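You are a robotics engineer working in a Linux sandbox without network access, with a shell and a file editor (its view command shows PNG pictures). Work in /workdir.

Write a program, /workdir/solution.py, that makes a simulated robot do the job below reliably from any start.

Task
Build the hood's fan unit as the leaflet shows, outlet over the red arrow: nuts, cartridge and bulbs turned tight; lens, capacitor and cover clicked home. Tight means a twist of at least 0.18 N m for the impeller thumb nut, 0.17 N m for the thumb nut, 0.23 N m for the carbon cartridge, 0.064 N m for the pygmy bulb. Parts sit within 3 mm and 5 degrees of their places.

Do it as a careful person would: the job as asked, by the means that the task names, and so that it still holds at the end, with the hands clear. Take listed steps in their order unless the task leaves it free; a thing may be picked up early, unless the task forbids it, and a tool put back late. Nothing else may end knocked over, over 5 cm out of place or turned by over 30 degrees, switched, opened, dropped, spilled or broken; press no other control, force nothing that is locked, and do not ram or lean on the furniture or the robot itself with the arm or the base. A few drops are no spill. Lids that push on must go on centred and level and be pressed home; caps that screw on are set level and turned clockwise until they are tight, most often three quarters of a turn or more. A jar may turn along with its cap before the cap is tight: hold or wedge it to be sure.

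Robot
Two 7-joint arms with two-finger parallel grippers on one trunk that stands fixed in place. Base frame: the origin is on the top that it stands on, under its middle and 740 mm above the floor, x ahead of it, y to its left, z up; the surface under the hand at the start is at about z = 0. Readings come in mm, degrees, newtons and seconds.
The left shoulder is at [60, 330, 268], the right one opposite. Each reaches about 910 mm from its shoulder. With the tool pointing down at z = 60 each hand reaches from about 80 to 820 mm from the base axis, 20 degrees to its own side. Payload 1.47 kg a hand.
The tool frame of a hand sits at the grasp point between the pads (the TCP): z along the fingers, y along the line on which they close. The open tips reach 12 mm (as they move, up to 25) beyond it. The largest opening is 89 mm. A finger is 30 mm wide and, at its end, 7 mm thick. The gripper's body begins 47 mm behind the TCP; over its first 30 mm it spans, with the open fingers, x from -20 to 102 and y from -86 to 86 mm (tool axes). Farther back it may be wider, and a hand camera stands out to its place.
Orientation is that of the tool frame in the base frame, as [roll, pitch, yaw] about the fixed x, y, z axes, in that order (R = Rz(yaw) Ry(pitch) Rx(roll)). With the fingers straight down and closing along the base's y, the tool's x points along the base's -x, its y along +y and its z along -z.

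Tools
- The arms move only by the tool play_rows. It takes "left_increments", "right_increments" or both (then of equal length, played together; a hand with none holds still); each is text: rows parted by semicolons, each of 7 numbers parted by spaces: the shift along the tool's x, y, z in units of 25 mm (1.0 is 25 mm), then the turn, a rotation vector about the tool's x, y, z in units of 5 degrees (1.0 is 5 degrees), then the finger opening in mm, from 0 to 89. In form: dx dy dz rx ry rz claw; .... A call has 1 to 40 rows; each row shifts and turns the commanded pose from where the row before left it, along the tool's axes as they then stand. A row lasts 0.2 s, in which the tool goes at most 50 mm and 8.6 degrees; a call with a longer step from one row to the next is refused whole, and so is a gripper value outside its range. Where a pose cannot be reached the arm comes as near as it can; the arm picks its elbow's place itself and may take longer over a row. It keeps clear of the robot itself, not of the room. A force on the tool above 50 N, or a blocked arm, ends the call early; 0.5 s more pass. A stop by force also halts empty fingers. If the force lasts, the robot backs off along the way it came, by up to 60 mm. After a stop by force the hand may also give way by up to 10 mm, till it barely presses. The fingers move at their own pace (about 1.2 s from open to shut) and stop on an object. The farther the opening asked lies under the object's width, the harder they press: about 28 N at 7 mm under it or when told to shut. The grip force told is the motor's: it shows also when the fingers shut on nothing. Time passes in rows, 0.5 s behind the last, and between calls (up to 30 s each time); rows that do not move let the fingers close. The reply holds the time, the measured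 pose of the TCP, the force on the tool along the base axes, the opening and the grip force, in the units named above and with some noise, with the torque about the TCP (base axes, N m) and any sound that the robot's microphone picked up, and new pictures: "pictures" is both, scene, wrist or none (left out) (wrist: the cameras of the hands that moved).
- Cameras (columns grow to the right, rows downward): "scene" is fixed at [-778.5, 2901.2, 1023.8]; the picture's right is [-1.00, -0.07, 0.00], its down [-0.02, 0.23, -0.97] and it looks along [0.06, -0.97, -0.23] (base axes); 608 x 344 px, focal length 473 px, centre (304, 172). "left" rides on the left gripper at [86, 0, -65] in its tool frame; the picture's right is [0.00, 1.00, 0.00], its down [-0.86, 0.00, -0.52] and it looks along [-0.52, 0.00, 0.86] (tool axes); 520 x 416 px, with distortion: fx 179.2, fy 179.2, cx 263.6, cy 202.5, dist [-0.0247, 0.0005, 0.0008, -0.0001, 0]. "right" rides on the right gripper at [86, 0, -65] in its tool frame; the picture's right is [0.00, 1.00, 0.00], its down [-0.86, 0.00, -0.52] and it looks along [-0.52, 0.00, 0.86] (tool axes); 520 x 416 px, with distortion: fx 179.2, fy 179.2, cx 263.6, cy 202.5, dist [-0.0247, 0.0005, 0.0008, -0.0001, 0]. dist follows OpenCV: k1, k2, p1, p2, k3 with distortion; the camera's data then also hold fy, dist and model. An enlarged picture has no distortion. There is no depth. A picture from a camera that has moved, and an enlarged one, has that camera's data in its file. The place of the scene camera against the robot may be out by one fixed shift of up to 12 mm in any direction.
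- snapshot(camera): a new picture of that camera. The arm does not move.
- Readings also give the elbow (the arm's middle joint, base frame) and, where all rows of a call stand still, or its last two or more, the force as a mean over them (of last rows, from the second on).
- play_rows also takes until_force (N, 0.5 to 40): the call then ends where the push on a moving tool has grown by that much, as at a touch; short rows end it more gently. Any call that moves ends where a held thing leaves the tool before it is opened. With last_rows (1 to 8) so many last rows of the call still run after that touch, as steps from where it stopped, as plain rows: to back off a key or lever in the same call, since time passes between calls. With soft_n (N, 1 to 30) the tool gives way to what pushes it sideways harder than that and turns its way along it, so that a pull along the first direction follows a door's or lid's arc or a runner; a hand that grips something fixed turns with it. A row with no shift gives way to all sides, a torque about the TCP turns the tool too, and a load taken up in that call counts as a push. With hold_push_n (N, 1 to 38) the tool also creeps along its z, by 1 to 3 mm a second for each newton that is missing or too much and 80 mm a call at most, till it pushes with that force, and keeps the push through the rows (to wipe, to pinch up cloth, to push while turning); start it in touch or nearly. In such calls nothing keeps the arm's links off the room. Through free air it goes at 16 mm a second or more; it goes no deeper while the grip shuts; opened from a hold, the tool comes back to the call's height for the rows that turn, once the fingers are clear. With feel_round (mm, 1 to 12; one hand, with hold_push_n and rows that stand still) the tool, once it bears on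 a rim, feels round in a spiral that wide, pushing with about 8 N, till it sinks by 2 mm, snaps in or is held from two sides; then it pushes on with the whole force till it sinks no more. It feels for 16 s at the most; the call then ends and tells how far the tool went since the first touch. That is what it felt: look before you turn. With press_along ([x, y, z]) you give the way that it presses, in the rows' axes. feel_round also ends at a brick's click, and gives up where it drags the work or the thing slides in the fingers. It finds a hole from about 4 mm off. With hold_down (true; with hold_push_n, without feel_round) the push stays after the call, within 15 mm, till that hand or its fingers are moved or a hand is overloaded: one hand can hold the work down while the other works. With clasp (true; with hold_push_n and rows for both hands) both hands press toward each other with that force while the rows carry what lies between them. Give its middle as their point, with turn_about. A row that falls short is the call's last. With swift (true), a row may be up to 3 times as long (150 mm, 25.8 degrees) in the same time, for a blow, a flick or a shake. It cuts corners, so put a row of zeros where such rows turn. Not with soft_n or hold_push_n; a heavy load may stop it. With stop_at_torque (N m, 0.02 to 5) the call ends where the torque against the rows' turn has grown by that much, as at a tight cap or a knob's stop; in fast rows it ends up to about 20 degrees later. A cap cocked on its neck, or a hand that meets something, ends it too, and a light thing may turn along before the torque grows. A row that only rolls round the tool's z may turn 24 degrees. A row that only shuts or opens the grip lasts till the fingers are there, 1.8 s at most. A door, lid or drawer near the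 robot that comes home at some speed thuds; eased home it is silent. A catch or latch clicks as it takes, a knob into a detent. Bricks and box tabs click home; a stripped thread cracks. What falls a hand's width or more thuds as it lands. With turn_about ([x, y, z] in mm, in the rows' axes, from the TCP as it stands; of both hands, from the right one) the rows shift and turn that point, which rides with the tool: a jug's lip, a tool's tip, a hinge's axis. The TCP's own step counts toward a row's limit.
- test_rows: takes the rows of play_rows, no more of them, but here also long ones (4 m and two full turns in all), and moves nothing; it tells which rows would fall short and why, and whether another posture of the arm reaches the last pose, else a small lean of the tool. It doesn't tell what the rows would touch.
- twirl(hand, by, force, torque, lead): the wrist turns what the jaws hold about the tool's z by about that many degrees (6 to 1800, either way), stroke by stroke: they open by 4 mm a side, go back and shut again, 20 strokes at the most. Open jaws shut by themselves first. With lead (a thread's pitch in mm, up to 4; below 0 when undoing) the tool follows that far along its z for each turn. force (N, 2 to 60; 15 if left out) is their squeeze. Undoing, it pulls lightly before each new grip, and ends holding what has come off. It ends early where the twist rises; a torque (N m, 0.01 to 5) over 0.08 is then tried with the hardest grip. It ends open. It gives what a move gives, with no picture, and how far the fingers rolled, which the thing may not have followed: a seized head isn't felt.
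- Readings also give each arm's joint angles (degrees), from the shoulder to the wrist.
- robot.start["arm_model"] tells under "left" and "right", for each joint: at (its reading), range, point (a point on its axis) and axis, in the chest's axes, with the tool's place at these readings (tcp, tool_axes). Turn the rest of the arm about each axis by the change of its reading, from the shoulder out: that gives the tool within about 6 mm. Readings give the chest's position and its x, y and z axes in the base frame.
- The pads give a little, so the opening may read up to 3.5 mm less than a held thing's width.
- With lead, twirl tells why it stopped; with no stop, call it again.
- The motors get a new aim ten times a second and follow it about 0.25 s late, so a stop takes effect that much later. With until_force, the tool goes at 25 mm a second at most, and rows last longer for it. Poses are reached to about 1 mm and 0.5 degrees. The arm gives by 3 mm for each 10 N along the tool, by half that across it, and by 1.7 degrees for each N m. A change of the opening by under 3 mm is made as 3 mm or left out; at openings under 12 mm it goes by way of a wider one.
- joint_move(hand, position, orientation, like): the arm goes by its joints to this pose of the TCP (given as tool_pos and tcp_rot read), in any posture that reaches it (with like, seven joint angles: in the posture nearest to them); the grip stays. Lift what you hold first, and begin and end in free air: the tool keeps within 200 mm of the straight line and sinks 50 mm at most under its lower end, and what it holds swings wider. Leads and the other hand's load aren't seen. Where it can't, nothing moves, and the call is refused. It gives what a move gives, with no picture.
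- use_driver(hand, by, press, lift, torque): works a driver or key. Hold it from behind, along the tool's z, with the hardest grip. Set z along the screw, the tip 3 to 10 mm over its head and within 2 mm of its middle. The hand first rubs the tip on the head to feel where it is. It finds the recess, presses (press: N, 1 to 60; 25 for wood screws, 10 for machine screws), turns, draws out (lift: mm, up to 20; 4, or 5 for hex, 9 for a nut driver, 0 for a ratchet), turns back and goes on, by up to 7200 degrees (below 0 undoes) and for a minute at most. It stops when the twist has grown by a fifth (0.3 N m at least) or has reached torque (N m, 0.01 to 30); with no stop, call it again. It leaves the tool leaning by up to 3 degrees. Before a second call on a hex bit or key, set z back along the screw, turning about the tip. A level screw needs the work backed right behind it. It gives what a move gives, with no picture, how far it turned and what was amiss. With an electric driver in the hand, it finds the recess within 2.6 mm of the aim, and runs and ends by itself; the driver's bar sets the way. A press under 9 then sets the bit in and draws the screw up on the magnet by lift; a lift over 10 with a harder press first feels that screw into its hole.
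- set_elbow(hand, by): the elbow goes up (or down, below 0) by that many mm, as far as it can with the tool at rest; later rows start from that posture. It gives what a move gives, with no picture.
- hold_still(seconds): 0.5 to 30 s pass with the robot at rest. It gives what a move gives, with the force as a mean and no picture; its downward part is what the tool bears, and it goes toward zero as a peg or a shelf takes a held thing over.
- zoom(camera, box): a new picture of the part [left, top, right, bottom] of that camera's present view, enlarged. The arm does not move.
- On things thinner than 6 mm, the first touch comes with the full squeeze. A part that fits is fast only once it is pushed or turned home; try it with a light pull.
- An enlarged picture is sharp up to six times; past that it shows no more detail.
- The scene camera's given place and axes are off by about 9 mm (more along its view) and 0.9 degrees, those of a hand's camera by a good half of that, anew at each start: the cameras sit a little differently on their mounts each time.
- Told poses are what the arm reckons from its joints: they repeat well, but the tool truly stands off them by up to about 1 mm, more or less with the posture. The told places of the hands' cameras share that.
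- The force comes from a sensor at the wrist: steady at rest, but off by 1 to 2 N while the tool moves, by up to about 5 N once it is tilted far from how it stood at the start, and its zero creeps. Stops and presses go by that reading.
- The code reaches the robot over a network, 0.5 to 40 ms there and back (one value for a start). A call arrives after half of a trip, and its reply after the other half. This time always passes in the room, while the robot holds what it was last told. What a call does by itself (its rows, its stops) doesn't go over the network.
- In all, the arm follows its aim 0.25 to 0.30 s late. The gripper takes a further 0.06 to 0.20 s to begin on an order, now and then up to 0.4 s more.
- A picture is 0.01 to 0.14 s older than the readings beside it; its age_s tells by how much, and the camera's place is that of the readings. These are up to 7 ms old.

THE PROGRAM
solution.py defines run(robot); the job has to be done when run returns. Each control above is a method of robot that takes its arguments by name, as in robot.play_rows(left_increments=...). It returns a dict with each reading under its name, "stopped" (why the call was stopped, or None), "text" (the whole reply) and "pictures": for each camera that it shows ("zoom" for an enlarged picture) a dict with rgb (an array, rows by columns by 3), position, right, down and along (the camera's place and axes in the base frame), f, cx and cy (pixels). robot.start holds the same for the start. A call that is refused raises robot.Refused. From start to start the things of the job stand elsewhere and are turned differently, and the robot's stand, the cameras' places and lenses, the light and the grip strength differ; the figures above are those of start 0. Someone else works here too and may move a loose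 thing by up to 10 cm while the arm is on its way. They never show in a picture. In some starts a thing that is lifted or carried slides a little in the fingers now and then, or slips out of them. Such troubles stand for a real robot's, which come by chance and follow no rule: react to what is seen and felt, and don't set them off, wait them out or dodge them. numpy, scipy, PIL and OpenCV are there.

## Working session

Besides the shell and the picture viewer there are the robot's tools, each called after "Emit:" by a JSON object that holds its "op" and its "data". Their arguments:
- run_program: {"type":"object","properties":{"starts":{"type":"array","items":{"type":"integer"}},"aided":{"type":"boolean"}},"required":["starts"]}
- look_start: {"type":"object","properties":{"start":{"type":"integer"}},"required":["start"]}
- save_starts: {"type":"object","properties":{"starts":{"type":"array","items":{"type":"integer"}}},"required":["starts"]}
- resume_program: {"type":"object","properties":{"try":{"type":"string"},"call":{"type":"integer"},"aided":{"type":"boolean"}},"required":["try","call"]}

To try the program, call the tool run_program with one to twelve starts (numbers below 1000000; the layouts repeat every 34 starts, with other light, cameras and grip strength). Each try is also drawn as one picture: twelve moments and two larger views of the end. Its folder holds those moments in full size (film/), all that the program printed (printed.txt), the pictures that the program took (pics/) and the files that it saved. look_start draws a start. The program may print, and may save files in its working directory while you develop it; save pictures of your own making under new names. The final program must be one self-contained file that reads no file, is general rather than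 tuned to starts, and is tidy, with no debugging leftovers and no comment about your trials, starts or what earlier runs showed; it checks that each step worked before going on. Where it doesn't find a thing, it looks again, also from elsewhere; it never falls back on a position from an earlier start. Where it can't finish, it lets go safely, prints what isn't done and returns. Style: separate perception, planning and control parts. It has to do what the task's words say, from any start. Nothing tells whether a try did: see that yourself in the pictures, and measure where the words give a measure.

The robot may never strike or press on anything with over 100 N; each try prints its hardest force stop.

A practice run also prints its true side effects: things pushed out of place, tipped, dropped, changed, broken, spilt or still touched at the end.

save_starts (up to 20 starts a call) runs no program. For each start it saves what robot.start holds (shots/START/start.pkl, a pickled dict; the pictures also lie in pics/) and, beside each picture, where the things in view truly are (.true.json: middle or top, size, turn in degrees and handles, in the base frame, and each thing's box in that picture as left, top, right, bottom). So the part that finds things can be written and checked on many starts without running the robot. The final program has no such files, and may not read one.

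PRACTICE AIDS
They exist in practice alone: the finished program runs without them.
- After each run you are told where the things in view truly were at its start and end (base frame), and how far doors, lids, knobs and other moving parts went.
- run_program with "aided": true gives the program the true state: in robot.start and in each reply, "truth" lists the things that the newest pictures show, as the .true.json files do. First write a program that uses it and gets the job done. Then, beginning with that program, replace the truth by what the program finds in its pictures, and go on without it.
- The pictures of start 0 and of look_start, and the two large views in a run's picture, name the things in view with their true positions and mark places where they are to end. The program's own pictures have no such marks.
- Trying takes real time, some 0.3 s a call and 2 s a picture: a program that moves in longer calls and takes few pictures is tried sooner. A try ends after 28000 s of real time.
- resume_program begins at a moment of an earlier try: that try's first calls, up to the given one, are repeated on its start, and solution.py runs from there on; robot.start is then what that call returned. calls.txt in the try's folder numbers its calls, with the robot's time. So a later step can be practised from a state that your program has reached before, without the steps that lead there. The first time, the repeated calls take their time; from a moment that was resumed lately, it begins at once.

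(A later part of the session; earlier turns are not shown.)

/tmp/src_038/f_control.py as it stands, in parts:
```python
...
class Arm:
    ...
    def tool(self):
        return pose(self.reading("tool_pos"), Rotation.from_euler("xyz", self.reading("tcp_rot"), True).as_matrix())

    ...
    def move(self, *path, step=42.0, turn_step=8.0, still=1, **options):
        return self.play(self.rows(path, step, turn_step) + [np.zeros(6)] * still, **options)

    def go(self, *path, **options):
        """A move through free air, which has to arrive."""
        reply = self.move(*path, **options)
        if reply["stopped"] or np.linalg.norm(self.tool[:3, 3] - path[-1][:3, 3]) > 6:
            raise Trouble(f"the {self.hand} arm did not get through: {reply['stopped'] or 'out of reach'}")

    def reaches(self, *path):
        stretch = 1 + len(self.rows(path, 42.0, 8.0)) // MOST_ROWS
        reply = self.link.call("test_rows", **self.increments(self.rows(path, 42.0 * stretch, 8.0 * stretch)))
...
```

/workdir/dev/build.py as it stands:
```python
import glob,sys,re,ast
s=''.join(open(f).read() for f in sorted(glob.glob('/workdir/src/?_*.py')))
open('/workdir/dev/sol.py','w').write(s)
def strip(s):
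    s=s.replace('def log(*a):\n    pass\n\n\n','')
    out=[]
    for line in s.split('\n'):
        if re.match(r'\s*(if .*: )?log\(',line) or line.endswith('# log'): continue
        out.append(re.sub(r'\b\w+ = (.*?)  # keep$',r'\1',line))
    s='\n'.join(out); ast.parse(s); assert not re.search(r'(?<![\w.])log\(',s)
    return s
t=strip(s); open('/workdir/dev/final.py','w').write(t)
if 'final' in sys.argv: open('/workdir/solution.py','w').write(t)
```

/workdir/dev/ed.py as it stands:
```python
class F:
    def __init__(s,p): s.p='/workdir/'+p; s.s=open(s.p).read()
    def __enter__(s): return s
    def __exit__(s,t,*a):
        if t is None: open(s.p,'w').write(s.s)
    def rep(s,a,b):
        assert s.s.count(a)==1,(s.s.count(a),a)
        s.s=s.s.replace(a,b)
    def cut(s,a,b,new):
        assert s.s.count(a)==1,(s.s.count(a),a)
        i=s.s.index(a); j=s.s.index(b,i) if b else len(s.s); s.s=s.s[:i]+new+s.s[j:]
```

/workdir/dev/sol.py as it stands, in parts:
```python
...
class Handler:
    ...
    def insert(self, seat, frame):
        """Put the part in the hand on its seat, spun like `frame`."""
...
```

```bash
cd /workdir && cat src/h_job.py | tail -n +331
```

```text
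                    load.follow()
                    return
            arm.go(shift(z=seat.entry + 12 + tool[2, 3] - arm.aim[2, 3]) @ arm.aim, step=8)
        raise Trouble(f"the {seat.part.name} doesn't go in")

    def press(self, thing, seat):
        """Press on a part with the fingertips, and again harder if it should have clicked and hasn't."""
        top = thing.part.shape.high[2]
        holds = self.planner.holds(pressing(top), ROUND, self.world.plate.frame @ seat.frame, self.world.room(thing))
        if not holds:
            raise Trouble(f"there is no room to press on the {thing.part.name}")
        hold = min(holds.values(), key=lambda hold: hold.cost + HANDOVER_COST * (hold.hand != self.arm.hand))
        self.reach(hold.hand, hold.tool, hold.grasp.opening, seat.gap + 22)
        self.arm.set_grip(hold.grasp.opening)
        self.arm.settle(shift(z=seat.gap + 10) @ hold.tool)
        for force in (seat.push, 1.3 * seat.push):
            reply = self.arm.lower(hold.tool[2, 3] - 3 - force / 2.2, force, step=2)  # keep
            log("pressed", force, self.arm.tool[:3, 3] - hold.tool[:3, 3], self.arm.reading("ft_force"), bool(reply["stopped"]))
            if self.arm.link.clicked or not seat.clicks:
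                break
        self.arm.move(shift(z=25) @ self.arm.aim, step=12)
        self.arm.grip = FULL_OPENING / 2
        self.withdraw()

    def make_safe(self):
        """After a trouble: put down what is held, or forget what has been lost, and draw the hand back."""
        load = self.load
        if load and self.arm.holding():
            self.withdraw()
            self.set_down(self.planner.resting_place(load.thing.part, load.hold, self.world.room(load.thing)))
        elif self.target is not None:
            if load:
                load.follow()
                self.world.loose.remove(load.thing)
                self.load = None
            self.withdraw()
        self.target = None


class Turning:
    """Turns the part in the hand down its thread, stroke by stroke."""

    def __init__(self, handler, seat, thing):
        self.handler, self.thread, self.thing = handler, seat.thread, thing
        self.grasp, self.goal = seat.part.grasps[0], handler.world.plate.frame @ seat.frame
        self.thing.frame = pose(self.thing.frame[:3, 3]) @ turn(Z, heading(self.thing.frame[:2, 0]))
        sweeps = [handler.planner.sweep(hand, self.goal @ self.grasp.frame, self.grasp.width + SLACK,
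                                        handler.world.room(self.thing), 40) for hand in HANDS]
        if not any(sweeps):
            raise Trouble(f"there is no room to turn the {seat.part.name}")
        self.sweep = min(filter(None, sweeps), key=lambda sweep: sweep.cost + HANDOVER_COST * (sweep.hand != self.arm.hand))
        self.zeros = []   # the twist that the wrist reads with nothing to turn
        log("sweep", self.sweep.hand, self.sweep.first, self.sweep.last, self.sweep.cost)

    @property
    def arm(self):
        return self.handler.arm

    @property
    def roll(self):
        return self.sweep.roll(self.arm.aim)

    def measure(self):
        """See how far the part has gone down."""
        thing = self.thing
        fit = fit_edges([self.arm.look_at(thing.surface(), 12)], [thing], thing.frame, [0.4, 0.4, 3, 0, 0, 0],
                        CLOSE, self.handler.world.things(thing))
        log("measured", fit.support, fit.points)
        if fit.support > 0.33:
            thing.frame = fit.motion @ thing.frame

    def next_grip(self):
        """The pose from which the longest stroke can be made."""
        sweep, symmetry = self.sweep, self.thing.part.symmetry
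        ahead = (sweep.roll(self.thing.frame @ self.grasp.frame) - sweep.first) % (360 / len(symmetry))
        tool = pose(self.thing.frame[:3, 3] - self.goal[:3, 3]) @ sweep.tool
        return tool @ turn(Z, sweep.first + (0 if symmetry is ROUND else ahead))

    def grip(self):
        self.zeros.append(self.arm.twist())
        self.arm.set_grip(self.grasp.width - self.thing.part.squeeze)
        if not self.arm.holding():
            raise Trouble(f"the {self.thing.part.name} isn't on its thread")

    def take_hold(self):
        """Keep the present hold if it serves for turning; else take the part anew, from straight above."""
        handler, sweep = self.handler, self.sweep
        if handler.load:
            if sweep.hand == self.arm.hand and self.arm.aim[2, 2] < -0.99 and sweep.first <= self.roll <= sweep.last:
                handler.load = None
                self.zeros.append(self.arm.twist())
                return
            handler.let_go()
        handler.reach(sweep.hand, self.next_grip(), self.grasp.opening, 45)
        self.measure()
        self.arm.settle(shift(z=35) @ self.next_grip())
        self.arm.lower(self.next_grip()[2, 3], 6, step=5)
        self.grip()

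    def wind_back(self):
        self.arm.set_grip(self.grasp.width + SLACK)
        if self.thing.part.symmetry is not ROUND:
            self.arm.go(shift(z=25) @ self.arm.aim)
        self.measure()
        self.arm.roll(self.sweep.roll(self.next_grip()) - self.roll)
        self.arm.go(self.next_grip(), step=5, until_force=7)
        self.grip()
        log("stroke", self.thing.frame[:3, 3] - self.goal[:3, 3], self.arm.width, self.zeros[-1])

    def is_tight(self, twists):
        """Whether these twists, one for each small step, show the thread's end: by their peak or by slipping fingers."""
        second, highest = np.sort([0.0, 0.0, *twists])[-2:] - self.thread.twist
        return bool(highest > 0.16 or second > (0.06 if len(twists) < 16 else 0.025))

    def tighten(self):
        """Returns whether the part got tight."""
        thread, twists, snug_from = self.thread, [], None
        self.take_hold()
        try:
            for _ in range(90):
                if self.sweep.last - self.roll < 8:
                    self.wind_back()
                start = self.roll
                if snug_from is None:
                    reply = self.arm.roll(self.sweep.last - start, thread.pitch, thread.pace, stop_at_torque=thread.snug)
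                    snug_from = len(twists) if reply["stopped"] else None
                else:
                    self.arm.roll(thread.step, still=2)
                    twists.append(self.arm.twist() - np.median(self.zeros))
                    if len(twists) >= snug_from + 3 and max(twists[-3:]) < 0.035 + 0.1 * thread.twist:
                        snug_from = None
                log("turned", self.sweep.roll(self.arm.tool) - start, snug_from is not None, (twists or [0.0])[-1], self.arm.reading("ft_force"))
                self.thing.frame = self.thing.frame @ turn(Z, start - self.roll)
                if self.is_tight(twists):
                    return True
            return False
        finally:
            self.arm.set_grip(self.grasp.width + SLACK)
            self.handler.withdraw()


class Step:
    """One step of the leaflet."""

    def __init__(self, handler, seat):
        self.handler, self.seat = handler, seat
        self.pilot, self.world, self.planner = handler.pilot, handler.world, handler.planner
        self.thing = None        # the part that is being worked on
        self.oriented = []       # things whose ends have been told apart
        self.at_plate = False    # whether a hand has worked at the plate since that was last checked
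        self.entered = False     # whether the part is on its guide
        self.tries = 0           # to make it fast, since it was put there
        self.fast = False
        self.troubles = 0

    @property
    def goal(self):
        return self.world.plate.frame @ self.seat.frame

    @property
    def height(self):
        return self.thing.frame[2, 3] - self.goal[2, 3]

    def sits_within(self, height):
        """Whether the part sits straight over its seat, and less than this above it."""
        frame = self.thing.frame
        return self.height < height and math.dist(frame[:2, 3], self.goal[:2, 3]) < 4.5 and angle_between(frame[:3, 2], Z) < 4

    def choose(self):
        """The nearest part that can be taken, with its next pick and place."""
        part = self.seat.part
        things = [thing for thing in self.world.loose if thing.part is part]
        for self.thing in sorted(things, key=lambda thing: math.dist(thing.middle, self.goal[:3, 3])):
            if part.ends_alike and self.thing not in self.oriented:
                self.pilot.find_top(self.thing)
                self.oriented.append(self.thing)
            room = self.world.room(self.thing)
            plan = (self.planner.transfer(self.thing, self.goal, self.seat.entry + 15, room)
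                    or self.planner.turnover(self.thing, room))
            if plan:
                return plan
        raise Trouble(f"there is no way to take the {part.name}" if things else f"the {part.name} wasn't found")

    def bring(self):
        """Take a part one move on toward its seat."""
        taking, placing, final = self.choose()
        log("==", self.seat.name, taking.hand, (self.seat.part.grasps + self.seat.part.last_resorts + self.seat.part.turnovers).index(taking.grasp), taking.cost, placing.cost, final)
        self.handler.pick(self.thing, taking)
        self.entered, self.fast, self.tries = False, False, 0
        if final:
            self.at_plate, self.pilot.link.clicked = True, False
            self.handler.insert(self.seat, placing.frame)
            self.entered = True
        else:
            self.handler.set_down(placing.frame)
            if taking.grasp in self.seat.part.turnovers:
                self.world.loose.remove(self.thing)
                self.pilot.look_round(self.thing.middle, self.seat.part, fallen=True)

    def fasten(self):
        """Turn or press the part home, as far as it needs that."""
        seat, link = self.seat, self.pilot.link
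        self.at_plate, self.tries = True, self.tries + 1
        if seat.thread:
            self.fast = Turning(self.handler, seat, self.thing).tighten()
            return
        if self.handler.load:
            self.handler.let_go()
        if seat.push and (self.tries > 1 or (not link.clicked if seat.clicks else self.height > 1.8)):
            self.handler.press(self.thing, seat)
        self.fast = link.clicked or not seat.clicks

    def is_on_guide(self, arms):
        """Whether these arms' cameras see the part on its guide."""
        body = self.seat.part.shape.surface
        guide = np.r_[apply(self.goal, body), apply(self.goal, body) + min(self.seat.entry, 25) * Z]
        pictures = [arm.look_at(guide, 10) for arm in arms]
        seen = bool(pictures) and self.world.find_on_guide(pictures, self.thing, self.seat)
        log("fitted", self.seat.name, self.fast, seen, self.thing.frame[:3, 3] - self.goal[:3, 3])
        return seen

    def is_home(self):
        return self.fast and self.sits_within(SEATED * (1 if self.tries < 2 else 1.7))

    def advance(self):
        """Do what comes next. Returns whether the step is done."""
        most_tries = 2 if self.seat.thread or self.seat.push else 1
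        if not self.entered or self.tries >= most_tries or not self.sits_within(self.seat.gap + 1):
            self.bring()
        if not self.entered:
            return False
        self.fasten()
        if not (self.is_on_guide([self.handler.arm]) and self.is_home()):
            raise Trouble(f"the {self.seat.part.name} isn't home")
        return True

    def recover(self):
        """Find out afresh how things stand. Returns whether the step is done after all."""
        self.entered &= not (self.handler.load and self.handler.arm.holding())
        self.handler.make_safe()
        if self.at_plate:
            self.pilot.check_plate()
            self.at_plate = False
        if self.entered and self.thing in self.world.loose:
            if self.is_on_guide(self.pilot.close_views(apply(self.goal, self.seat.part.shape.middle), 2)):
                return self.is_home()
            self.world.loose.remove(self.thing)
        self.entered = False
        if self.troubles > 1 and self.thing in self.world.loose:
            self.world.loose.remove(self.thing)
        fallen = self.thing is not None and self.thing not in self.world.loose
        self.pilot.look_round((self.thing or self.world.plate).middle, self.seat.part, fallen)
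        return False

    def run(self):
        unsure = False
        for _ in range(4 * PATIENCE):
            try:
                done, unsure = self.recover() if unsure else self.advance(), False
            except Trouble as trouble:
                print(f"{self.seat.name}: {trouble}")
                done, unsure, self.troubles = False, True, self.troubles + 1
                if self.handler.target is not None:
                    self.planner.setbacks.append((self.handler.arm.hand, self.handler.target))
            if not unsure:
                self.handler.target = None
            if done:
                self.world.mount(self.thing, self.seat)
                return
            if self.troubles == PATIENCE:
                break
        raise Trouble(f"the {self.seat.name} couldn't be fitted")


class Job:
    def __init__(self, robot):
        self.pilot = Pilot(robot)
        self.handler = Handler(self.pilot)
        self.world, self.planner = self.pilot.world, self.pilot.planner

    def make_room(self):
        """Draw the plate a little way off if it stands too near an arm's base to be worked on."""
        plate = self.world.plate
        plan = self.planner.is_cramped(plate.frame) and self.planner.plate_shift(plate, self.world.room(plate))
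        if plan:
            try:
                self.handler.slide_plate(*plan)
            except Trouble as trouble:
                print(f"While making room: {trouble}")
                self.handler.make_safe()
            self.pilot.check_plate()

    def fit(self, seat):
        Step(self.handler, seat).run()

    def finish(self):
        """Leave the hands empty and clear of the work."""
        parking_moves = [partial(self.pilot.park, arm) for arm in self.pilot.arms.values()]
        for move in [self.handler.make_safe] * 2 + parking_moves:
            try:
                move()
            except Trouble as trouble:
                print(f"While clearing away: {trouble}")

    def run(self):
        try:
            self.pilot.take_stock()
            self.make_room()
            for seat in STEPS:
                self.fit(seat)
        except Trouble as trouble:
            print(f"Giving up: {trouble}")
        self.finish()
        undone = [seat.name for seat in STEPS if seat not in self.world.mounted]
        print("Not done: " + ", ".join(undone) if undone else "The fan unit is built.")


def run(robot):
    Job(robot).run()
```

```bash
cd /workdir && cat src/e_planning.py src/d_kinematics.py
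```

```text
# =============================================================================
# Planning: grasps, regrasps and routes
# =============================================================================

HANDS = ("left", "right")
LINK_RADIUS = 55.0
SAFE_HEIGHT = 290.0      # of the TCP, over everything
SURVEY_HEIGHT = 450.0    # of the camera
SURVEYS = [(340, {"right": (-640, -400, -160), "left": (800, 560, 320, 80)}),   # the camera's x, and its y at each stop
           (440, {"right": (-520, -280, -40), "left": (680, 440, 200)})]
SLACK = 9.0              # by how much the fingers open to go round a screwed part
REGRASP_COST = 9.0
EASY_COST = 8.0
CRAMPED_COST = 22.0
SETBACK_COST = 12.0
HANDOVER_COST = 3.0
BLIND_COST = 5.0
SIDE = {"left": 1, "right": -1}
COLUMN = Part("arm base", Shape([Round(64, 0, 16), Round(58, 16, 320)]))
MAST = Part("camera mast", Shape([Round(50, 0, 72), Block((155, 56), 72, 114, (-40, 0)), Round(26, 114, 700, (-50, 0))]))


def downward(yaw, lean=0.0):
    """The tool pointing down with its camera toward `yaw`, leaning back from it by `lean`."""
    return turn(Z, yaw) @ turn(Y, -lean) @ turn(X, 180)


@lru_cache(maxsize=None)
def hand_outline(opening):
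    """The hand's corners, and points on its surface about a centimetre apart."""
    shape = hand_shape(opening)[0]
    return np.concatenate([solid.corners for solid in shape.solids]), thinned(shape.surface, 10)


def thinned(points, step):
    return points[np.unique(np.round(points / step), axis=0, return_index=True)[1]]


class Room:
    """What stands on the table, as points, for questions of clearance."""

    def __init__(self, points):
        self.points, self.tree = points, cKDTree(points)

    def hand_gap(self, tool, opening):
        """The least distance from the hand to anything that rises above its lowest corner."""
        shape = hand_shape(opening)[0]
        lowest = apply(tool, hand_outline(opening)[0])[:, 2].min()
        if lowest < 1.0:
            return 0.0
        near = self.points[np.abs(self.points[:, 1] - tool[1, 3]) < 240]
        local = apply(inverse(tool), near[(near[:, 2] > lowest - 1.0) & (np.abs(near[:, 0] - tool[0, 3]) < 240)])
        local = local[(local > shape.low - 15).all(1) & (local < shape.high + 15).all(1)]
        return min(shape.distance(local).min(), 15.0) if len(local) else 15.0

    def gap(self, points, most):
        return min(self.tree.query(points, distance_upper_bound=most)[0].min(), points[:, 2].min(), most)

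    def hides(self, point, eye):
        return self.gap(np.linspace(point, eye, 25)[4:], 5) < 5

    def free_spots(self):
        """The roomiest places on the right, in the middle and on the left."""
        grid = np.stack(np.meshgrid(np.arange(150, 500, 20.0), np.arange(-500, 700, 20.0)), -1).reshape(-1, 2)
        score = np.minimum(cKDTree(self.points[:, :2]).query(grid)[0], 130) - 0.05 * np.abs(grid[:, 0] - 380)
        return [grid[np.argmax(np.where((grid[:, 1] >= low) & (grid[:, 1] < high), score, -99))]
                for low, high in ((-500, -200), (-200, 0), (0, 250), (250, 600))]


@dataclass
class Hold:
    """One way to hold a part at one place."""
    hand: str
    grasp: Grasp
    frame: np.ndarray   # the part, spun to where the grasp suits
    cost: float

    @property
    def tool(self):
        return self.frame @ self.grasp.frame


@dataclass
class Sweep:
    """A hand over a screwed part, and the rolls about its own z between which it is free."""
    hand: str
    tool: np.ndarray
    first: float
    last: float
    cost: float

    def roll(self, tool):
        return heading((inverse(self.tool) @ tool)[:2, 0])


def parking(hand):
    """Where a hand waits, with the bulge of its shoulder turned away from the work."""
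    return shift(-410, SIDE[hand] * 600, 340) @ downward(SIDE[hand] * 150)


def viewpoint(hand, x, y, z=SURVEY_HEIGHT):
    """The tool's pose that has the camera at this place, looking down and a little toward the middle."""
    tool = downward(SIDE[hand] * 90, 12)
    return shift(*(np.array([x, y, z]) - apply(tool, CAMERA[:3, 3]))) @ tool


class Planner:
    def __init__(self, kinematics):
        self.kinematics = kinematics
        self.fixtures = [Thing(MAST, pose()), *(Thing(COLUMN, shift(*arm.shoulder[:2])) for arm in kinematics.values())]
        self.bases = cKDTree([arm.shoulder[:2] for arm in kinematics.values()])
        self.setbacks = []   # hands and poses at which something went wrong
        self.idle = {}       # the arm that waits while each hand works
        for hand, other in zip(HANDS, HANDS[::-1]):
            arm = kinematics[other]
            self.idle[hand] = cKDTree(np.concatenate(arm.links(arm.postures([parking(other)])[0][0])))

    def nearest_base(self, place):
        return self.bases.data[self.bases.query(place)[1]]

    def self_gap(self, hand, joints, tool):
        """How far the forearm and the hand keep from the rest of the robot."""
        upper, fore = self.kinematics[hand].links(joints)
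        corners, skin = hand_outline(FULL_OPENING)
        gripper = apply(tool, np.r_[corners, skin[::4]])
        bases = self.bases.query(gripper[:, :2])[0] - np.interp(gripper[:, 2], (80, 170), (79, 67))
        return min(self.idle[hand].query(fore)[0].min() - 2 * LINK_RADIUS, bases.min(),
                   *(tree.query(gripper)[0].min() - LINK_RADIUS for tree in (self.idle[hand], cKDTree(upper))))

    def closeness(self, hand, joints, tool, room):
        """What it costs the arm to come as near as it does to the room and to the robot itself."""
        fore = self.kinematics[hand].links(joints)[1]
        to_room = room.gap(fore[3:], LINK_RADIUS + 30) - LINK_RADIUS + 8
        to_robot = self.self_gap(hand, joints, tool)
        if to_room <= 6 or to_robot <= -5:
            return np.inf
        return 8 * (1 - min(to_room, to_robot, 30) / 30) ** 2 + CRAMPED_COST * (to_robot <= 6)

    def posture_costs(self, hand, tools, room, rise=0.0):
        """What it costs the arm to stand at each pose, and `rise` above it."""
        arm = self.kinematics[hand]
        costs = np.full(len(tools), np.inf)
        near = np.flatnonzero([np.linalg.norm(apply(t, [0, 0, -247]) - arm.shoulder) < 725 for t in tools])
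        if len(near):
            tools = np.asarray(tools)[near]
            joints, cost = arm.postures(tools)
            if rise:
                cost = np.maximum(cost, arm.postures(shift(z=rise) @ tools)[1])
            for i in np.flatnonzero(np.isfinite(cost)):
                costs[near[i]] = cost[i] + self.closeness(hand, joints[i], tools[i], room)
        return costs

    @staticmethod
    def crowding(room, tool, opening):
        gap = room.hand_gap(tool, opening)
        if gap > 1.5:
            gap = min(gap, room.hand_gap(shift(z=25) @ tool, opening))
        return 12 * (1 - gap / 15) ** 3 if gap > 1.5 else np.inf

    def holds(self, grasps, symmetry, frame, room, rise=40.0, in_view=None):
        """The best hold for each hand and grasp on a part at this place, if possible with a point in view."""
        best = {}
        for grasp in grasps:
            tools = frame @ np.array(symmetry) @ grasp.frame
            spins = np.flatnonzero((np.abs(tools[:, 2, 1]) < 0.55) & (tools[:, 2, 2] < -0.3))
            awkward = np.array([self.crowding(room, tool, grasp.opening) + 15 * abs(tool[2, 1]) for tool in tools[spins]])
            spins, awkward = spins[awkward < np.inf], awkward[awkward < np.inf]
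            if in_view is not None:
                awkward += [BLIND_COST * room.hides(in_view, apply(tool, CAMERA[:3, 3]) + rise * Z) for tool in tools[spins]]
            for hand in HANDS if len(spins) else ():
                costs = (grasp.cost + awkward + self.posture_costs(hand, tools[spins], room, rise)
                         + [SETBACK_COST * self.setbacks_near(hand, tool) for tool in tools[spins]])
                if costs.min() < np.inf:
                    best[hand, grasp] = Hold(hand, grasp, frame @ symmetry[spins[costs.argmin()]], costs.min())
        return best

    def setbacks_near(self, hand, tool):
        return sum(hand == other and math.dist(tool[:3, 3], failed[:3, 3]) < 25
                   and np.linalg.norm(rotation_vector(inverse(failed) @ tool)) < 25 for other, failed in self.setbacks)

    def stopovers(self, part, grasps, rests, room):
        """The holds at each of the places where a part could be set down on its way."""
        found = []
        for spot, rest in itertools.product(room.free_spots(), rests):
            round_part = part.symmetry is ROUND and rest[2, 2] > 0.99
            for yaw in range(0, 1 if round_part else 360, 45):
                frame = shift(*spot) @ turn(Z, yaw) @ rest
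                if room.gap(apply(frame, part.shape.surface[::5]) + 12 * Z, 12) >= 11.5:
                    found.append(self.holds(grasps, part.symmetry, frame, room))
        return found

    def resting_place(self, part, hold, room):
        """A pose in which a part can be set down without a change of hold: a roomy one, or else where it was."""
        key = hold.hand, hold.grasp
        options = [holds[key] for holds in self.stopovers(part, [hold.grasp], part.rests, room) if key in holds]
        return min(options, key=lambda option: option.cost, default=hold).frame

    def transfer(self, thing, goal, rise, room):
        """The next pick and place toward the goal: two holds, and whether the second is at the goal."""
        def cheapest(holds):
            return min([(hold.cost + onward[key][0], i, key) for i, (key, hold) in enumerate(holds.items())
                        if key in onward], default=(np.inf, 0, None))

        part = thing.part
        picks = self.holds(part.grasps, part.symmetry, thing.frame, room, in_view=thing.middle)
        if not any(hold.cost < EASY_COST for hold in picks.values()):
            picks |= self.holds(part.last_resorts, part.symmetry, thing.frame, room, in_view=thing.middle)
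        goals = self.holds(part.grasps, part.symmetry, goal, room, rise)
        onward = {key: (hold.cost, hold) for key, hold in goals.items()}
        if picks and goals and cheapest(picks)[0] > REGRASP_COST + EASY_COST:
            best = [hold.grasp for holds in (picks, goals) for hold in sorted(holds.values(), key=lambda hold: hold.cost)[:6]]
            stopovers = self.stopovers(part, dict.fromkeys(best + part.grasps * (len(part.rests) > 2)), part.rests, room)
            for _ in range(3):
                for holds in stopovers:
                    rest = cheapest(holds)[0] + REGRASP_COST
                    for key, hold in holds.items():
                        if rest + hold.cost < onward.get(key, (np.inf,))[0]:
                            onward[key] = rest + hold.cost, hold
        key = cheapest(picks)[2]
        return key and (picks[key], onward[key][1], onward[key][1] is goals.get(key))

    def turnover(self, thing, room):
        """A pick and place, given like a transfer, after which a part that is the wrong way up settles another way."""
        part = thing.part
        picks = self.holds(part.turnovers, part.symmetry, thing.frame, room, in_view=thing.middle)
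        for lift in (0, 3, 6) if picks else ():
            stopovers = self.stopovers(part, part.turnovers, [shift(z=lift) @ part.tilted(part.turned_to)], room)
            options = [(picks[key], hold, False) for holds in stopovers for key, hold in holds.items() if key in picks]
            if options:
                return min(options, key=lambda option: option[0].cost + option[1].cost)
        return None

    def is_cramped(self, plate):
        """Whether the arms' bases leave no fair way to fit one of the parts, with the plate at this pose."""
        things = [Thing(PLATE, plate), *self.fixtures]
        for seat in STEPS:
            part, goal = seat.part, plate @ seat.frame
            if self.bases.query(goal[:2, 3])[0] < 200:
                room = Room(np.concatenate([thing.surface() for thing in things]))
                needs = [(part.grasps, part.symmetry), *[(pressing(part.shape.high[2]), ROUND)] * seat.clicks]
                for grasps, symmetry in needs:
                    if not any(hold.cost < CRAMPED_COST for hold in self.holds(grasps, symmetry, goal, room).values()):
                        return True
            things.append(Thing(part, goal))
        return False

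    def plate_shift(self, plate, room):
        """A short slide of the plate that gives all its seats room: the hold on it and the slide; or None."""
        def distance(slide):
            return self.bases.query([(slide @ plate.frame @ seat.frame)[:2, 3] for seat in STEPS])[0].min()

        slides = [shift(*polar(length, angle)) for length in (42, 34, 26) for angle in range(0, 360, 15)]
        slides = [slide for slide in slides if room.tree.query(apply(slide, plate.surface()))[0].min() > 8]
        whole = Room(np.r_[room.points, plate.surface()[plate.surface()[:, 2] > 45]])
        holds = self.holds(PLATE.grasps, PLATE.symmetry, plate.frame, whole)
        for slide in sorted(slides, key=distance, reverse=True)[:4]:
            after = self.holds(PLATE.grasps, PLATE.symmetry, slide @ plate.frame, room)
            options = [(holds[key].cost + after[key].cost, holds[key]) for key in holds if key in after]
            if options and not self.is_cramped(slide @ plate.frame):
                return min(options, key=lambda option: option[0])[1], slide
        return None

    def wrist_centred(self, hand, tool):
        """The pose rolled about its own z until the wrist is in the middle of its range."""
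        arm = self.kinematics[hand]
        tools = [tool @ turn(Z, roll) for roll in range(0, 360, 30)]
        joints, costs = arm.postures(tools)
        best = np.argmin(costs + np.abs(joints[:, 6]) / 100)
        return tools[best] @ turn(Z, -joints[best, 6] * np.sign(arm.axes[6] @ arm.tool[:3, 2]))

    def sweep(self, hand, tool, opening, room, rise):
        """The widest swing that a hand can make about the tool's z, or None."""
        middle, rolls = self.wrist_centred(hand, tool), np.arange(-150.0, 151.0, 10.0)
        tools = [middle @ turn(Z, roll) for roll in rolls]
        costs = self.posture_costs(hand, tools, room, rise)
        clear = [cost < 2 * EASY_COST and room.hand_gap(tool, opening) > 2.5 for tool, cost in zip(tools, costs)]
        runs = [[i for i, _ in run] for free, run in itertools.groupby(enumerate(clear), lambda pair: pair[1]) if free]
        run = max(runs, key=len, default=[])
        return Sweep(hand, middle, rolls[run[0]], rolls[run[-1]], np.mean(costs[run]) + 60 / len(run)) if len(run) > 4 else None

    def calibration_sweep(self, hand, plate, room):
        """Where a hand can best turn about itself over the plate."""
        options = []
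        for x, y in itertools.product((-110, 0, 110), (-90, 0, 90)):
            sweep = self.sweep(hand, pose(apply(plate.frame, [x, y, 155])) @ downward(0), FULL_OPENING, room, 100)
            if sweep:
                options.append((sweep.cost + np.hypot(x, y) / 100 + max(240 + sweep.first - sweep.last, 0) / 10, sweep))
        return min(options, key=lambda option: option[0], default=(0, None))[1]

    def lookouts(self, target, eyes, room):
        """For each place of the camera that is in reach: the cost, hand and pose that best show `target`."""
        found = []
        for eye in eyes:
            tools = [shift(*(eye - apply(downward(yaw), CAMERA[:3, 3]))) @ downward(yaw) for yaw in range(0, 360, 30)]
            slants = [(lambda p: p[:2] / p[2])(apply(inverse(tool @ CAMERA), target)) for tool in tools]
            tools = [tool for tool, (x, y) in zip(tools, slants)
                     if abs(x) < 0.5 and -0.75 < y < 0.2 and room.hand_gap(tool, FULL_OPENING) >= 15]
            options = [(cost + BLIND_COST * room.hides(target, eye), hand, tool) for hand in HANDS if tools
                       for cost, tool in zip(self.posture_costs(hand, tools, room), tools) if cost < CRAMPED_COST]
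            found += sorted(options, key=lambda option: option[0])[:1]
        return sorted(found, key=lambda option: option[0])

    def clear_above(self, hand, tool):
        """A pose over `tool` that is high enough to pass everything, drawn away from the other arm as needed."""
        arm = self.kinematics[hand]
        middle = np.array([400, SIDE[hand] * 200])
        for share in np.arange(0, 1.01, 0.1):
            aside = share * (middle - tool[:2, 3])
            above = [shift(*aside, z) @ tool for z in np.arange(max(SAFE_HEIGHT - tool[2, 3], 0), -1, -30)[:4]]
            joints, costs = arm.postures(above)
            best = np.argmax(costs < costs.min() + 3)
            if costs[best] < EASY_COST and self.self_gap(hand, joints[best], above[best]) > 45:
                return above[best]
        return shift(*middle, SAFE_HEIGHT) @ downward(heading(tool[:2, 1]) + 90)

    def route(self, hand, start, joints, end, body, clearance, room):
        """Tool poses from `start` to `end`, as low as `body` (points in the tool frame) can pass; or None."""
        arm = self.kinematics[hand]
        ends = np.array([start[:2, 3], end[:2, 3]]) - arm.shoulder[:2]
        if np.linalg.norm(rotation_vector(inverse(start) @ end)) + math.dist(*ends) < 5:
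            return [end]
        if angle_between(*ends) > 115:
            return None
        steps = np.linspace(joints, arm.postures([end])[0][0], 16)
        headings = np.unwrap([heading(arm.joint_points(q)[1][:2, 1]) for q in steps], period=360)
        swept = headings[-1] - headings[0]
        yaw = swept + wrap(heading(end[:2, 1]) - heading(start[:2, 1]) - swept)
        lean = rotation_vector(inverse(turn(Z, yaw) @ start) @ end)

        shares = np.linspace(0, 1, int(max(math.dist(*ends) / 15, abs(yaw) / 6, np.linalg.norm(lean) / 6)) + 2)
        track = ends[0] + shares[:, None] * (ends[1] - ends[0])
        first, last = np.minimum(np.linalg.norm(ends, axis=1), 330)
        least = np.interp(shares, (0, 0.25, 0.75, 1), (first, max(first, last), max(first, last), last))
        track = arm.shoulder[:2] + unit(track) * np.maximum(np.linalg.norm(track, axis=1), least)[:, None]
        level = [shift(*at) @ turn(Z, s * yaw) @ pose(rotation=start[:3, :3]) @ twist(np.r_[0, 0, 0, s * lean])
                 for at, s in zip(track, shares)]
        lowest = clearance - min(apply(tool, body)[:, 2].min() for tool in level)
        for height in max(min(start[2, 3], end[2, 3]), lowest) + np.arange(0, 280, 20):
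            path = [shift(z=height) @ tool for tool in level]
            if (all(room.gap(apply(tool, body), 16) >= (16 if 0.1 < s < 0.9 else 8) for tool, s in zip(path, shares))
                    and self.forearm_passes(arm, path[::4], room)):
                return path + [end]
        return None

    @staticmethod
    def forearm_passes(arm, tools, room):
        joints, costs = arm.postures(tools)
        return all(room.gap(arm.links(q)[1][3:], LINK_RADIUS) >= LINK_RADIUS for q in joints[np.isfinite(costs)])


# =============================================================================
# Planning: postures of an arm
# =============================================================================

def rotations(axis, angles):
    """Rotation matrices about one axis for an array of angles."""
    k = np.cross(np.eye(3), axis)
    a = np.radians(angles)[..., None, None]
    return np.eye(3) + np.sin(a) * k + (1 - np.cos(a)) * (k @ k)


def angle_about(axis, source, target):
    """The angle about `axis` that takes `source` nearest to `target`."""
    across = np.sum(source * target, -1) - (source @ axis) * (target @ axis)
    return np.degrees(np.arctan2(np.cross(source, target) @ axis, across))


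def two_turns(first, second, source, target, branch):
    """The angles about two square axes, `second` applied first, that take `source` to `target`."""
    a, b = target @ first, source @ second
    rest = np.sum(source * source, -1) - a ** 2 - b ** 2
    between = (a[..., None] * first + b[..., None] * second
               + (branch * np.sqrt(np.maximum(rest, 0)))[..., None] * np.cross(first, second))
    return angle_about(first, between, target), angle_about(second, source, between), rest > -1e-9


def rotate(matrices, vectors):
    return (matrices @ np.asarray(vectors)[..., None])[..., 0]


class Kinematics:
    """An arm with a ball shoulder, an elbow and a wrist whose last axis is set off.

    The wrist is only ever bent one way, since the joints have hardly a way into the other postures or out of them.
    """

    def __init__(self, model, chest):
        self.at, self.limits = np.array(model["at"]), np.array(model["range"])
        self.points, self.axes = apply(chest, model["point"]), unit(np.array(model["axis"]) @ chest[:3, :3].T)
        self.tool = chest @ pose(model["tcp"], np.array(model["tool_axes"]).T)
        self.shoulder, self.limits[5, 0] = self.points[1], 0
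        self.wrist_turns = np.arange(self.limits[6, 0] + 5, self.limits[6, 1] - 4, 2.5)

    def joint_points(self, joints):
        """A point on each joint's axis, and last the tool's pose."""
        frame, points = pose(), []
        for point, axis, angle in zip(self.points, self.axes, joints - self.at):
            points.append(apply(frame, point))
            frame = frame @ pose(point) @ turn(axis, angle) @ pose(-point)
        return np.array(points), frame @ self.tool

    def links(self, joints):
        """Points along the middle of the upper arm, with the bulge at its shoulder, and of the forearm."""
        def chain(*knots):
            return np.concatenate([np.linspace(a, b, int(np.linalg.norm(b - a) / 30) + 2) for a, b in zip(knots, knots[1:])])

        points, tool = self.joint_points(joints)
        bulge = rotations(self.axes[0], joints[0] - self.at[0]) @ self.axes[1] * np.sign(self.axes[0, 2])
        upper = chain(points[1], points[1] + 75 * bulge, (points[1] + points[2]) / 2 + 60 * bulge, points[2], points[1])
        return upper, chain(points[3], points[4], apply(tool, [0, 0, -235]))

    def postures(self, tools, like=None):
        """For each pose of the tool: the easiest joint angles, or those most `like` some, and their cost."""
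        a, at, shoulder, elbow, wrist = self.axes, self.at, self.shoulder, self.points[3], self.points[4]
        motion = (np.asarray(tools) @ inverse(self.tool))[:, None, None]
        last = rotations(a[6], at[6] - self.wrist_turns)[:, None]
        hand = motion[..., :3, :3] @ last
        centre = rotate(motion[..., :3, :3], self.points[6] + last @ (wrist - self.points[6])) + motion[..., :3, 3]

        upper, fore = shoulder - elbow, wrist - elbow
        radii = np.linalg.norm(np.cross([upper, fore], a[3]), axis=1)
        span = np.sum((centre - shoulder) ** 2, -1) - ((fore - upper) @ a[3]) ** 2
        cosine = (radii @ radii - span) / (2 * radii.prod())
        folded = angle_about(a[3], fore, upper)
        bend = folded - np.sign(folded) * np.degrees(np.arccos(np.clip(cosine, -1, 1)))
        forearm = rotations(a[3], bend)

        from_hand = rotate(np.swapaxes(hand, -1, -2), shoulder - centre)
        from_forearm = rotate(np.swapaxes(forearm, -1, -2), upper) - fore
        roll, nod, met = two_turns(a[4], a[5], from_hand, from_forearm, np.array([-1.0, 1.0]))
        upper_arm = hand @ np.swapaxes(forearm @ rotations(a[4], roll) @ rotations(a[5], nod), -1, -2)

        options = []
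        for branch in (-1.0, 1.0):
            swing, lift, _ = two_turns(a[0], a[1], a[2], upper_arm @ a[2], branch)
            rest = np.swapaxes(rotations(a[0], swing) @ rotations(a[1], lift), -1, -2) @ upper_arm
            spin = angle_about(a[2], a[3], rest @ a[3])
            changes = np.broadcast_arrays(swing, lift, spin, bend, roll, nod, (self.wrist_turns - at[6])[:, None])
            options.append(np.stack(changes, -1))
        middle = self.limits.mean(1)
        joints = middle + wrap(np.stack(options, -2) + at - middle)

        margin = np.minimum(joints - self.limits[:, 0], self.limits[:, 1] - joints)
        reached = (met & (np.abs(cosine) < 0.995))[..., None] & (margin > 4).all(-1)
        elbow_lean = np.abs(upper_arm @ a[3])[..., 2:]
        cost = (np.sum(np.maximum(1 - margin / 25, 0) ** 2, -1) * 4 + 6 * elbow_lean ** 2
                + (joints[..., 2] / 120) ** 2 + (joints[..., 4] / 100) ** 2
                + 40 * np.maximum(-cosine - 0.85, 0)[..., None])
        cost = np.where(reached, cost, np.inf).reshape(len(tools), -1)
        joints = joints.reshape(len(tools), -1, 7)
        unlike = 0 if like is None else np.sum(((joints - like) / 30) ** 2, -1)
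        best = np.arange(len(tools)), (cost + unlike).argmin(1)
        return joints[best], cost[best]
```

```bash
cd /workdir && python - <<'E'
import sys
sys.path.insert(0,'dev')
from ed import F
with F('src/f_control.py') as f:
    f.rep('''        """A move through free air, which has to arrive."""
        reply = self.move(*path, **options)
        if reply["stopped"] or np.linalg.norm(self.tool[:3, 3] - path[-1][:3, 3]) > 6:
            raise''','''        """A move through free air, which has to arrive."""
        reply = self.move(*path, **options)
        if not reply["stopped"] and math.dist(self.tool[:3, 3], self.aim[:3, 3]) > 3:
            self.aim = self.tool   # an arm that was held aside has sprung back
            reply = self.move(path[-1], **options)
        if reply["stopped"] or math.dist(self.tool[:3, 3], path[-1][:3, 3]) > 6:
            raise''')
E
python dev/build.py; cat dev/dbg.py; sed -n 140,152p runs/042_start200/calls.txt | cut -c1-300; grep -n "" runs/042_start200/printed.txt | sed -n 1,400p | grep -n -A12 "== grommet" | head -120
```

```text
import os
os.environ['OMP_NUM_THREADS']='1'
import sol, pickle, time, resource, traceback
from devtruth import *
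np.set_printoptions(precision=2,suppress=True,linewidth=200)
N=[0]; CALLS=[0]; CLOCK=[0]; T0=time.time()
def log(*a):
    print('[%d %.0f]'%(CALLS[0],CLOCK[0]),*[round(float(x),3) if isinstance(x,(float,np.floating)) else x for x in a],flush=True)
sol.log=log
_fit=sol.fit_edges
def draw(p,things,others,motion):
    im=(255*(p.rgb[...,::-1]/255.)**0.7).astype(np.uint8).copy()
    pts,_=sol.visible_edges(p,[Thing(t.part,motion@t.frame) for t in things],others)
    for u,v in p.project(pts)[0]: im[int(v+.5),int(u+.5)]=(0,255,0)
    return im[::-1,::-1]
def fit(pictures,things,pivot,freedom,spreads=FINE,others=(),**k):
    f=_fit(pictures,things,pivot,freedom,spreads,others,**k)
    if SAVE[0] and len(pictures)<=2 and spreads is not SEARCH and len(spreads)!=11:
        for p in pictures:
            N[0]+=1; cv2.imwrite('f_c%04d_%03d_%s.jpg'%(CALLS[0],N[0],things[0].part.name.replace(' ','')),draw(p,things,others,f.motion),[1,88])
    return f
SAVE=[True]; CAP=[1600]
sol.fit_edges=fit
_call=sol.Link.call
def call(self,tool,**k):
    if CALLS[0]>CAP[0]: raise Enough()
    CALLS[0]+=1
    try: r=_call(self,tool,**k)
    except sol.Trouble as e:
        CALLS[0]-=1; log("REFUSED",str(e)[:200]); raise
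    CLOCK[0]=r.get('clock',CLOCK[0])
    if r.get('truth'): self.truth=r['truth']
    h=[x for x in r['text'].split('\n') if 'heard' in x]
    if h: log('HEARD',h)
    s=r.get('stopped')
    if s and 'as much as was asked' not in s and 'torque' not in s and 'twist' not in s: log('STOPPED',s)
    return r
sol.Link.call=call
def extra(r): return [x for x in r['text'].split('\n') if not x.startswith(('left_','right_','chest','clock','truth'))]
_leads=sol.World.leads; _examine=sol.World.examine
def dump(name,obj):
    ids={id(v):k for k,v in _ids().items()}
    class P(pickle.Pickler):
        def persistent_id(self,o): return ids.get(id(o))
    P(open('%s_%d.pkl'%(name,CALLS[0]),'wb')).dump(obj)
def keep_falls():
    def leads(self,pictures,part,place,reach):
        if reach<400: dump('fall',(self,pictures,place,part,[]))
        return _leads(self,pictures,part,place,reach)
    def examine(self,pictures,lead):
        dump('exam',(self,pictures,lead,[])); return _examine(self,pictures,lead)
    sol.World.leads=leads; sol.World.examine=examine
def _ids():
    d={'P'+k:v for k,v in vars(sol).items() if isinstance(v,sol.Part)}; d['ROUND']=sol.ROUND
    d.update({'S'+s.name:s for s in sol.STEPS})
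    for k,p in list(d.items()):
        if isinstance(p,sol.Part): d.update({k+'g%d'%i:g for i,g in enumerate(p.grasps+p.last_resorts+p.turnovers)})
    return d
def link(job): return job.pilot.link
def save(job):
    L=link(job); ids={id(v):k for k,v in _ids().items()}; ids[id(L.robot)]='robot'
    class P(pickle.Pickler):
        def persistent_id(self,o): return ids.get(id(o))
    r=L.readings; L.readings={k:v for k,v in r.items() if k!='pictures'}
    P(open('state_%d.pkl'%CALLS[0],'wb')).dump(job); L.readings=r
def restore(robot,run,call):
    import glob
    ids=_ids(); ids['robot']=robot
    class U(pickle.Unpickler):
        def persistent_load(self,k): return ids[k]
    CALLS[0]=call
    return U(open('/workdir/runs/%s/state_%d.pkl'%(run,call),'rb')).load()
def show(arm,tag,r=None):
    log(tag,'t',arm.link.readings['clock'],arm.tool[:3,3],'yaw',heading(arm.tool[:2,0]),'F',arm.reading('ft_force'),'T',arm.link.readings[arm.hand+'_ft_torque'],'w',arm.width,arm.reading('grasp_force'),'j7',arm.joints[6],*(extra(r) if r else []))
def snap(arm,points,border,name):
    p=arm.look_at(points,border); cv2.imwrite('s_c%d_%s.jpg'%(CALLS[0],name),(255*(p.rgb[::-1,::-1,::-1]/255.)**0.7).astype(np.uint8)); return p
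_jfit=sol.Job.fit
UNTIL=[None]
class Enough(Exception): pass
def jfit(self,seat):
    if seat in self.world.mounted: return
    if seat.name==UNTIL[0]: raise Enough()
    save(self); log('#### SAVED before',seat.name,'real %.0f cpu %.0f mem %d'%(time.time()-T0,time.process_time(),resource.getrusage(0).ru_maxrss/1024))
    return _jfit(self,seat)
sol.Job.fit=jfit
def full(robot,until=None):
    UNTIL[0]=until
    try: sol.run(robot)
    except Enough: pass
    except Exception: print(traceback.format_exc())
    log('END real %.0f cpu %.0f mem %d'%(time.time()-T0,time.process_time(),resource.getrusage(0).ru_maxrss/1024))
def resume(robot,run,call,until=None):
    UNTIL[0]=until
    job=restore(robot,run,call); job.pilot.take_stock=lambda:None
    _s=save
    try:
        sol.Pilot.take_stock=lambda self:None; sol.Job.make_room=lambda self:None; del job.pilot.take_stock
        job.run()
    except Enough: pass
    except Exception: print(traceback.format_exc())
    log('END real %.0f cpu %.0f mem %d'%(time.time()-T0,time.process_time(),resource.getrusage(0).ru_maxrss/1024))
140 172.7 s play_rows
141 177.3 s joint_move
142 180.3 s joint_move
143 183.1 s joint_move
144 183.1 s test_rows
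145 185.1 s play_rows
146 185.1 s zoom
147 186.4 s play_rows
148 186.4 s test_rows
149 187.8 s play_rows
150 188.0 s test_rows
151 188.1 s test_rows
152 189.7 s play_rows
11:11:[89 77] == grommet 1 left 1 0.917 0.026 True
12-12:[91 102] REFUSED joint_move was refused: it found no way there; nothing moved
13-13:[93 108] no glide True
14-14:[97 114] confirm grommet [0.18 0.01] 1.0 84 0.0
15-15:[99 117] confirm grommet [0. 0.] 0.0 84 1.0
16-16:grommet 1: the grommet isn't where it was
17-17:[117 129] confirm housing [-0.21  0.11] 0.934 1550 0.178
18-18:[117 129] confirm impeller [0.04 0.48] 0.991 1043 0.01
19-19:[117 129] confirm motor [0.07 0.27] 0.878 1082 0.049
20-20:[117 129] confirm bulb holder [-0.18  0.06] 0.989 363 0.1
21-21:[117 129] confirm grommet [-0.04  0.29] 0.996 256 0.102
22-22:[117 129] confirm grommet [-1.94 -1.72] 0.041 219 1.0
23-23:[117 129] sighted []
--
26:26:[117 129] == grommet 1 left 0 0.295 0.026 True
27-27:[120 140] confirm grommet [-0.4  -0.11] 0.988 85 0.0
28-28:[123 145] confirm grommet [0.15 0.13] 0.965 85 0.0
29-29:[125 149] gripped [-0.02 -0.23  0.3 ] 15.6 17.8 14.4 [0.1 0.6 0.3]
30-30:[126 149] confirm grommet [ 1.01 -0.39] 0.796 49 0.099
31-31:[130 154] in hand [-0.61  0.06 -0.62] [-0.02  0.56 -0.01] 0.633 49
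32-32:[130 154] in hand [-0.27  0.06 -1.17] [ 0.08  1.49 -0.12] 0.551 49
33-33:[131 154] plate [ 0.8  -1.17  0.54] [-0.   -0.    0.08] 0.953 1116
34-34:[134 159] pushed 3 [ 0.56  0.41 -0.06] [-0.5  0.2  0.3]
35-35:[138 162] on guide 0 [-0.41  0.31  0.06] [ 0. -0.  0.] 0.977 43
36-36:[138 162] fitted grommet 1 True True [-0.41  0.31  0.06]
37-37:[138 162] #### SAVED before grommet 2 real 355 cpu 44 mem 356
38:38:[138 162] == grommet 2 right 5 38.619 6.156 True
39-39:[141 177] no glide True
40-40:[141 177] REFUSED joint_move was refused: it found no way there; nothing moved
41-41:[146 185] confirm grommet [-1.53  0.99] 0.988 85 0.022
42-42:grommet 2: the right arm did not get through: out of reach
43-43:[150 188] test_rows (row 3: the arm would meet the other arm; short by 13.0 mm and 0.0 degrees; another posture of the arm reaches the last pose)
44-44:[150 188] no glide False
45-45:[162 200] no glide True
46-46:[175 212] confirm motor [ 0.09 -0.06] 0.89 845 0.038
47-47:[175 212] confirm grommet [-0.34 -0.14] 0.921 242 0.152
48-48:[175 212] confirm grommet [ 1.26 -1.5 ] 0.917 218 0.124
49-49:[175 212] sighted []
50-50:[175 212] sighted []
--
52:52:[175 212] == grommet 2 right 6 45.749 9.256 True
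53-53:[176 227] no glide True
54-54:[176 227] REFUSED joint_move was refused: it found no way there; nothing moved
55-55:[181 236] confirm grommet [-0.84  1.26] 1.0 53 0.112
56-56:grommet 2: the right arm did not get through: out of reach
57-57:[186 241] REFUSED joint_move was refused: it found no way there; nothing moved
58-58:[188 247] no glide True
59-59:[207 267] leads [(0.91, [144.0, 298.0, 4.0], 0, 26), (0.3, [109.0, 215.0, 16.0], 0, 10)]
60-60:[208 281] no glide True
61-61:[208 281] REFUSED joint_move was refused: it found no way there; nothing moved
62-62:[219 301] examined 3 0.927 [142.91 299.64   4.5 ] 0.0 0
63-63:[219 301] confirm motor [0.13 0.01] 0.915 1061 0.072
64-64:[219 301] confirm grommet [ 0.41 -0.3 ] 0.65 243 0.037
--
69:69:[219 301] == grommet 2 left 5 42.289 6.047 True
70-70:[221 313] REFUSED joint_move was refused: it found no way there; nothing moved
71-71:[223 320] no glide True
72-72:[227 327] confirm grommet [ 0.27 -0.23] 0.976 85 0.03
73-73:grommet 2: the left arm did not get through: out of reach
74-74:[248 349] leads [(0.9, [144.0, 298.0, 4.0], 0, 25), (0.56, [104.0, 217.0, 13.0], 3, 12)]
75-75:[249 362] no glide True
76-76:[249 362] REFUSED joint_move was refused: it found no way there; nothing moved
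77-77:[260 382] examined 3 0.927 [142.71 299.34   4.5 ] 0.0 0
78-78:[260 382] confirm motor [-0.18  0.1 ] 0.91 1037 0.072
79-79:[260 382] confirm grommet [-0.52  0.38] 1.0 242 0.127
80-80:[260 382] confirm grommet [ 1.25 -1.34] 1.0 221 0.086
81-81:[260 382] sighted []
--
84:84:[260 382] == grommet 2 right 5 50.67 6.156 True
85-85:[261 382] test_rows (row 9: the arm would meet the other arm; short by 1.0 mm and 3.0 degrees; another posture of the arm reaches the last pose)
86-86:[261 382] no glide False
87-87:[265 399] test_rows (row 6: the arm would meet the robot's body; short by 6.0 mm and 0.0 degrees; no clear posture reaches the last pose from here)
88-88:[265 399] no glide False
89-89:grommet 2: the right arm found no way down
90-90:[267 400] REFUSED joint_move was refused: it found no way there; nothing moved
91-91:[269 407] no glide True
92-92:[288 427] leads [(0.92, [144.0, 298.0, 4.0], 0, 22), (0.57, [105.0, 218.0, 14.0], 1, 19)]
93-93:[289 441] no glide True
94-94:[289 441] REFUSED joint_move was refused: it found no way there; nothing moved
95-95:[300 462] examined 3 0.927 [142.85 299.27   4.5 ] 0.0 0
96-96:[300 462] confirm motor [ 0.09 -0.16] 0.912 1039 0.075
--
102:102:[300 462] == grommet 2 left 6 47.707 9.558 True
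103-103:[302 475] REFUSED joint_move was refused: it found no way there; nothing moved
104-104:[304 481] no glide True
105-105:[308 488] confirm grommet [ 0.28 -0.12] 1.0 62 0.246
106-106:grommet 2: the left arm did not get through: out of reach
107-107:[312 491] test_rows (row 16: joint 1, 3, 4 at its end (1 is at the shoulder); short by 2.0 mm and 4.0 degrees; another posture of the arm reaches the last pose)
108-108:[312 491] no glide False
109-109:[333 515] leads [(0.91, [144.0, 298.0, 4.0], 0, 23), (0.5, [105.0, 214.0, 11.0], 33, 13)]
110-110:[334 529] no glide True
111-111:[344 550] examined 3 0.927 [143.03 299.38   4.5 ] 0.0 0
112-112:[344 550] confirm motor [ 0.14 -0.2 ] 0.917 1036 0.07
113-113:[344 550] confirm grommet [ 0.12 -0.17] 1.0 243 0.109
114-114:[344 550] confirm grommet [ 1.13 -1.66] 1.0 215 0.086
--
118:118:[344 550] == grommet 2 left 5 54.154 6.047 True
119-119:[346 562] REFUSED joint_move was refused: it found no way there; nothing moved
120-120:[348 568] no glide True
121-121:[352 575] confirm grommet [0.3 0.1] 0.965 85 0.022
122-122:grommet 2: the left arm did not get through: out of reach
123-123:[373 596] leads [(0.91, [144.0, 298.0, 4.0], 0, 22), (0.55, [105.0, 217.0, 13.0], 2, 16)]
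124-124:[374 610] no glide True
125-125:[374 610] REFUSED joint_move was refused: it found no way there; nothing moved
126-126:[385 630] examined 3 0.927 [142.97 299.53   4.5 ] 0.0 0
127-127:[385 630] confirm motor [-0.11  0.37] 0.917 1041 0.065
128-128:[385 630] confirm grommet [0.01 0.3 ] 1.0 242 0.102
129-129:[385 630] confirm grommet [ 1.15 -1.54] 1.0 222 0.068
130-130:[385 630] sighted []
--
133:133:[385 630] == grommet 2 right 6 57.558 9.256 True
134-134:[388 643] confirm grommet [-0.96  1.19] 1.0 53 0.119
135-135:grommet 2: the right arm did not get through: out of reach
136-136:[393 648] REFUSED joint_move was refused: it found no way there; nothing moved
137-137:[395 654] no glide True
138-138:[414 676] leads [(0.92, [144.0, 298.0, 4.0], 0, 26)]
139-139:[415 689] no glide True
140-140:[415 689] REFUSED joint_move was refused: it found no way there; nothing moved
141-141:[426 709] examined 3 0.927 [143.09 299.37   4.5 ] 0.0 0
142-142:[426 709] confirm motor [-0.03  0.  ] 0.911 1062 0.065
```

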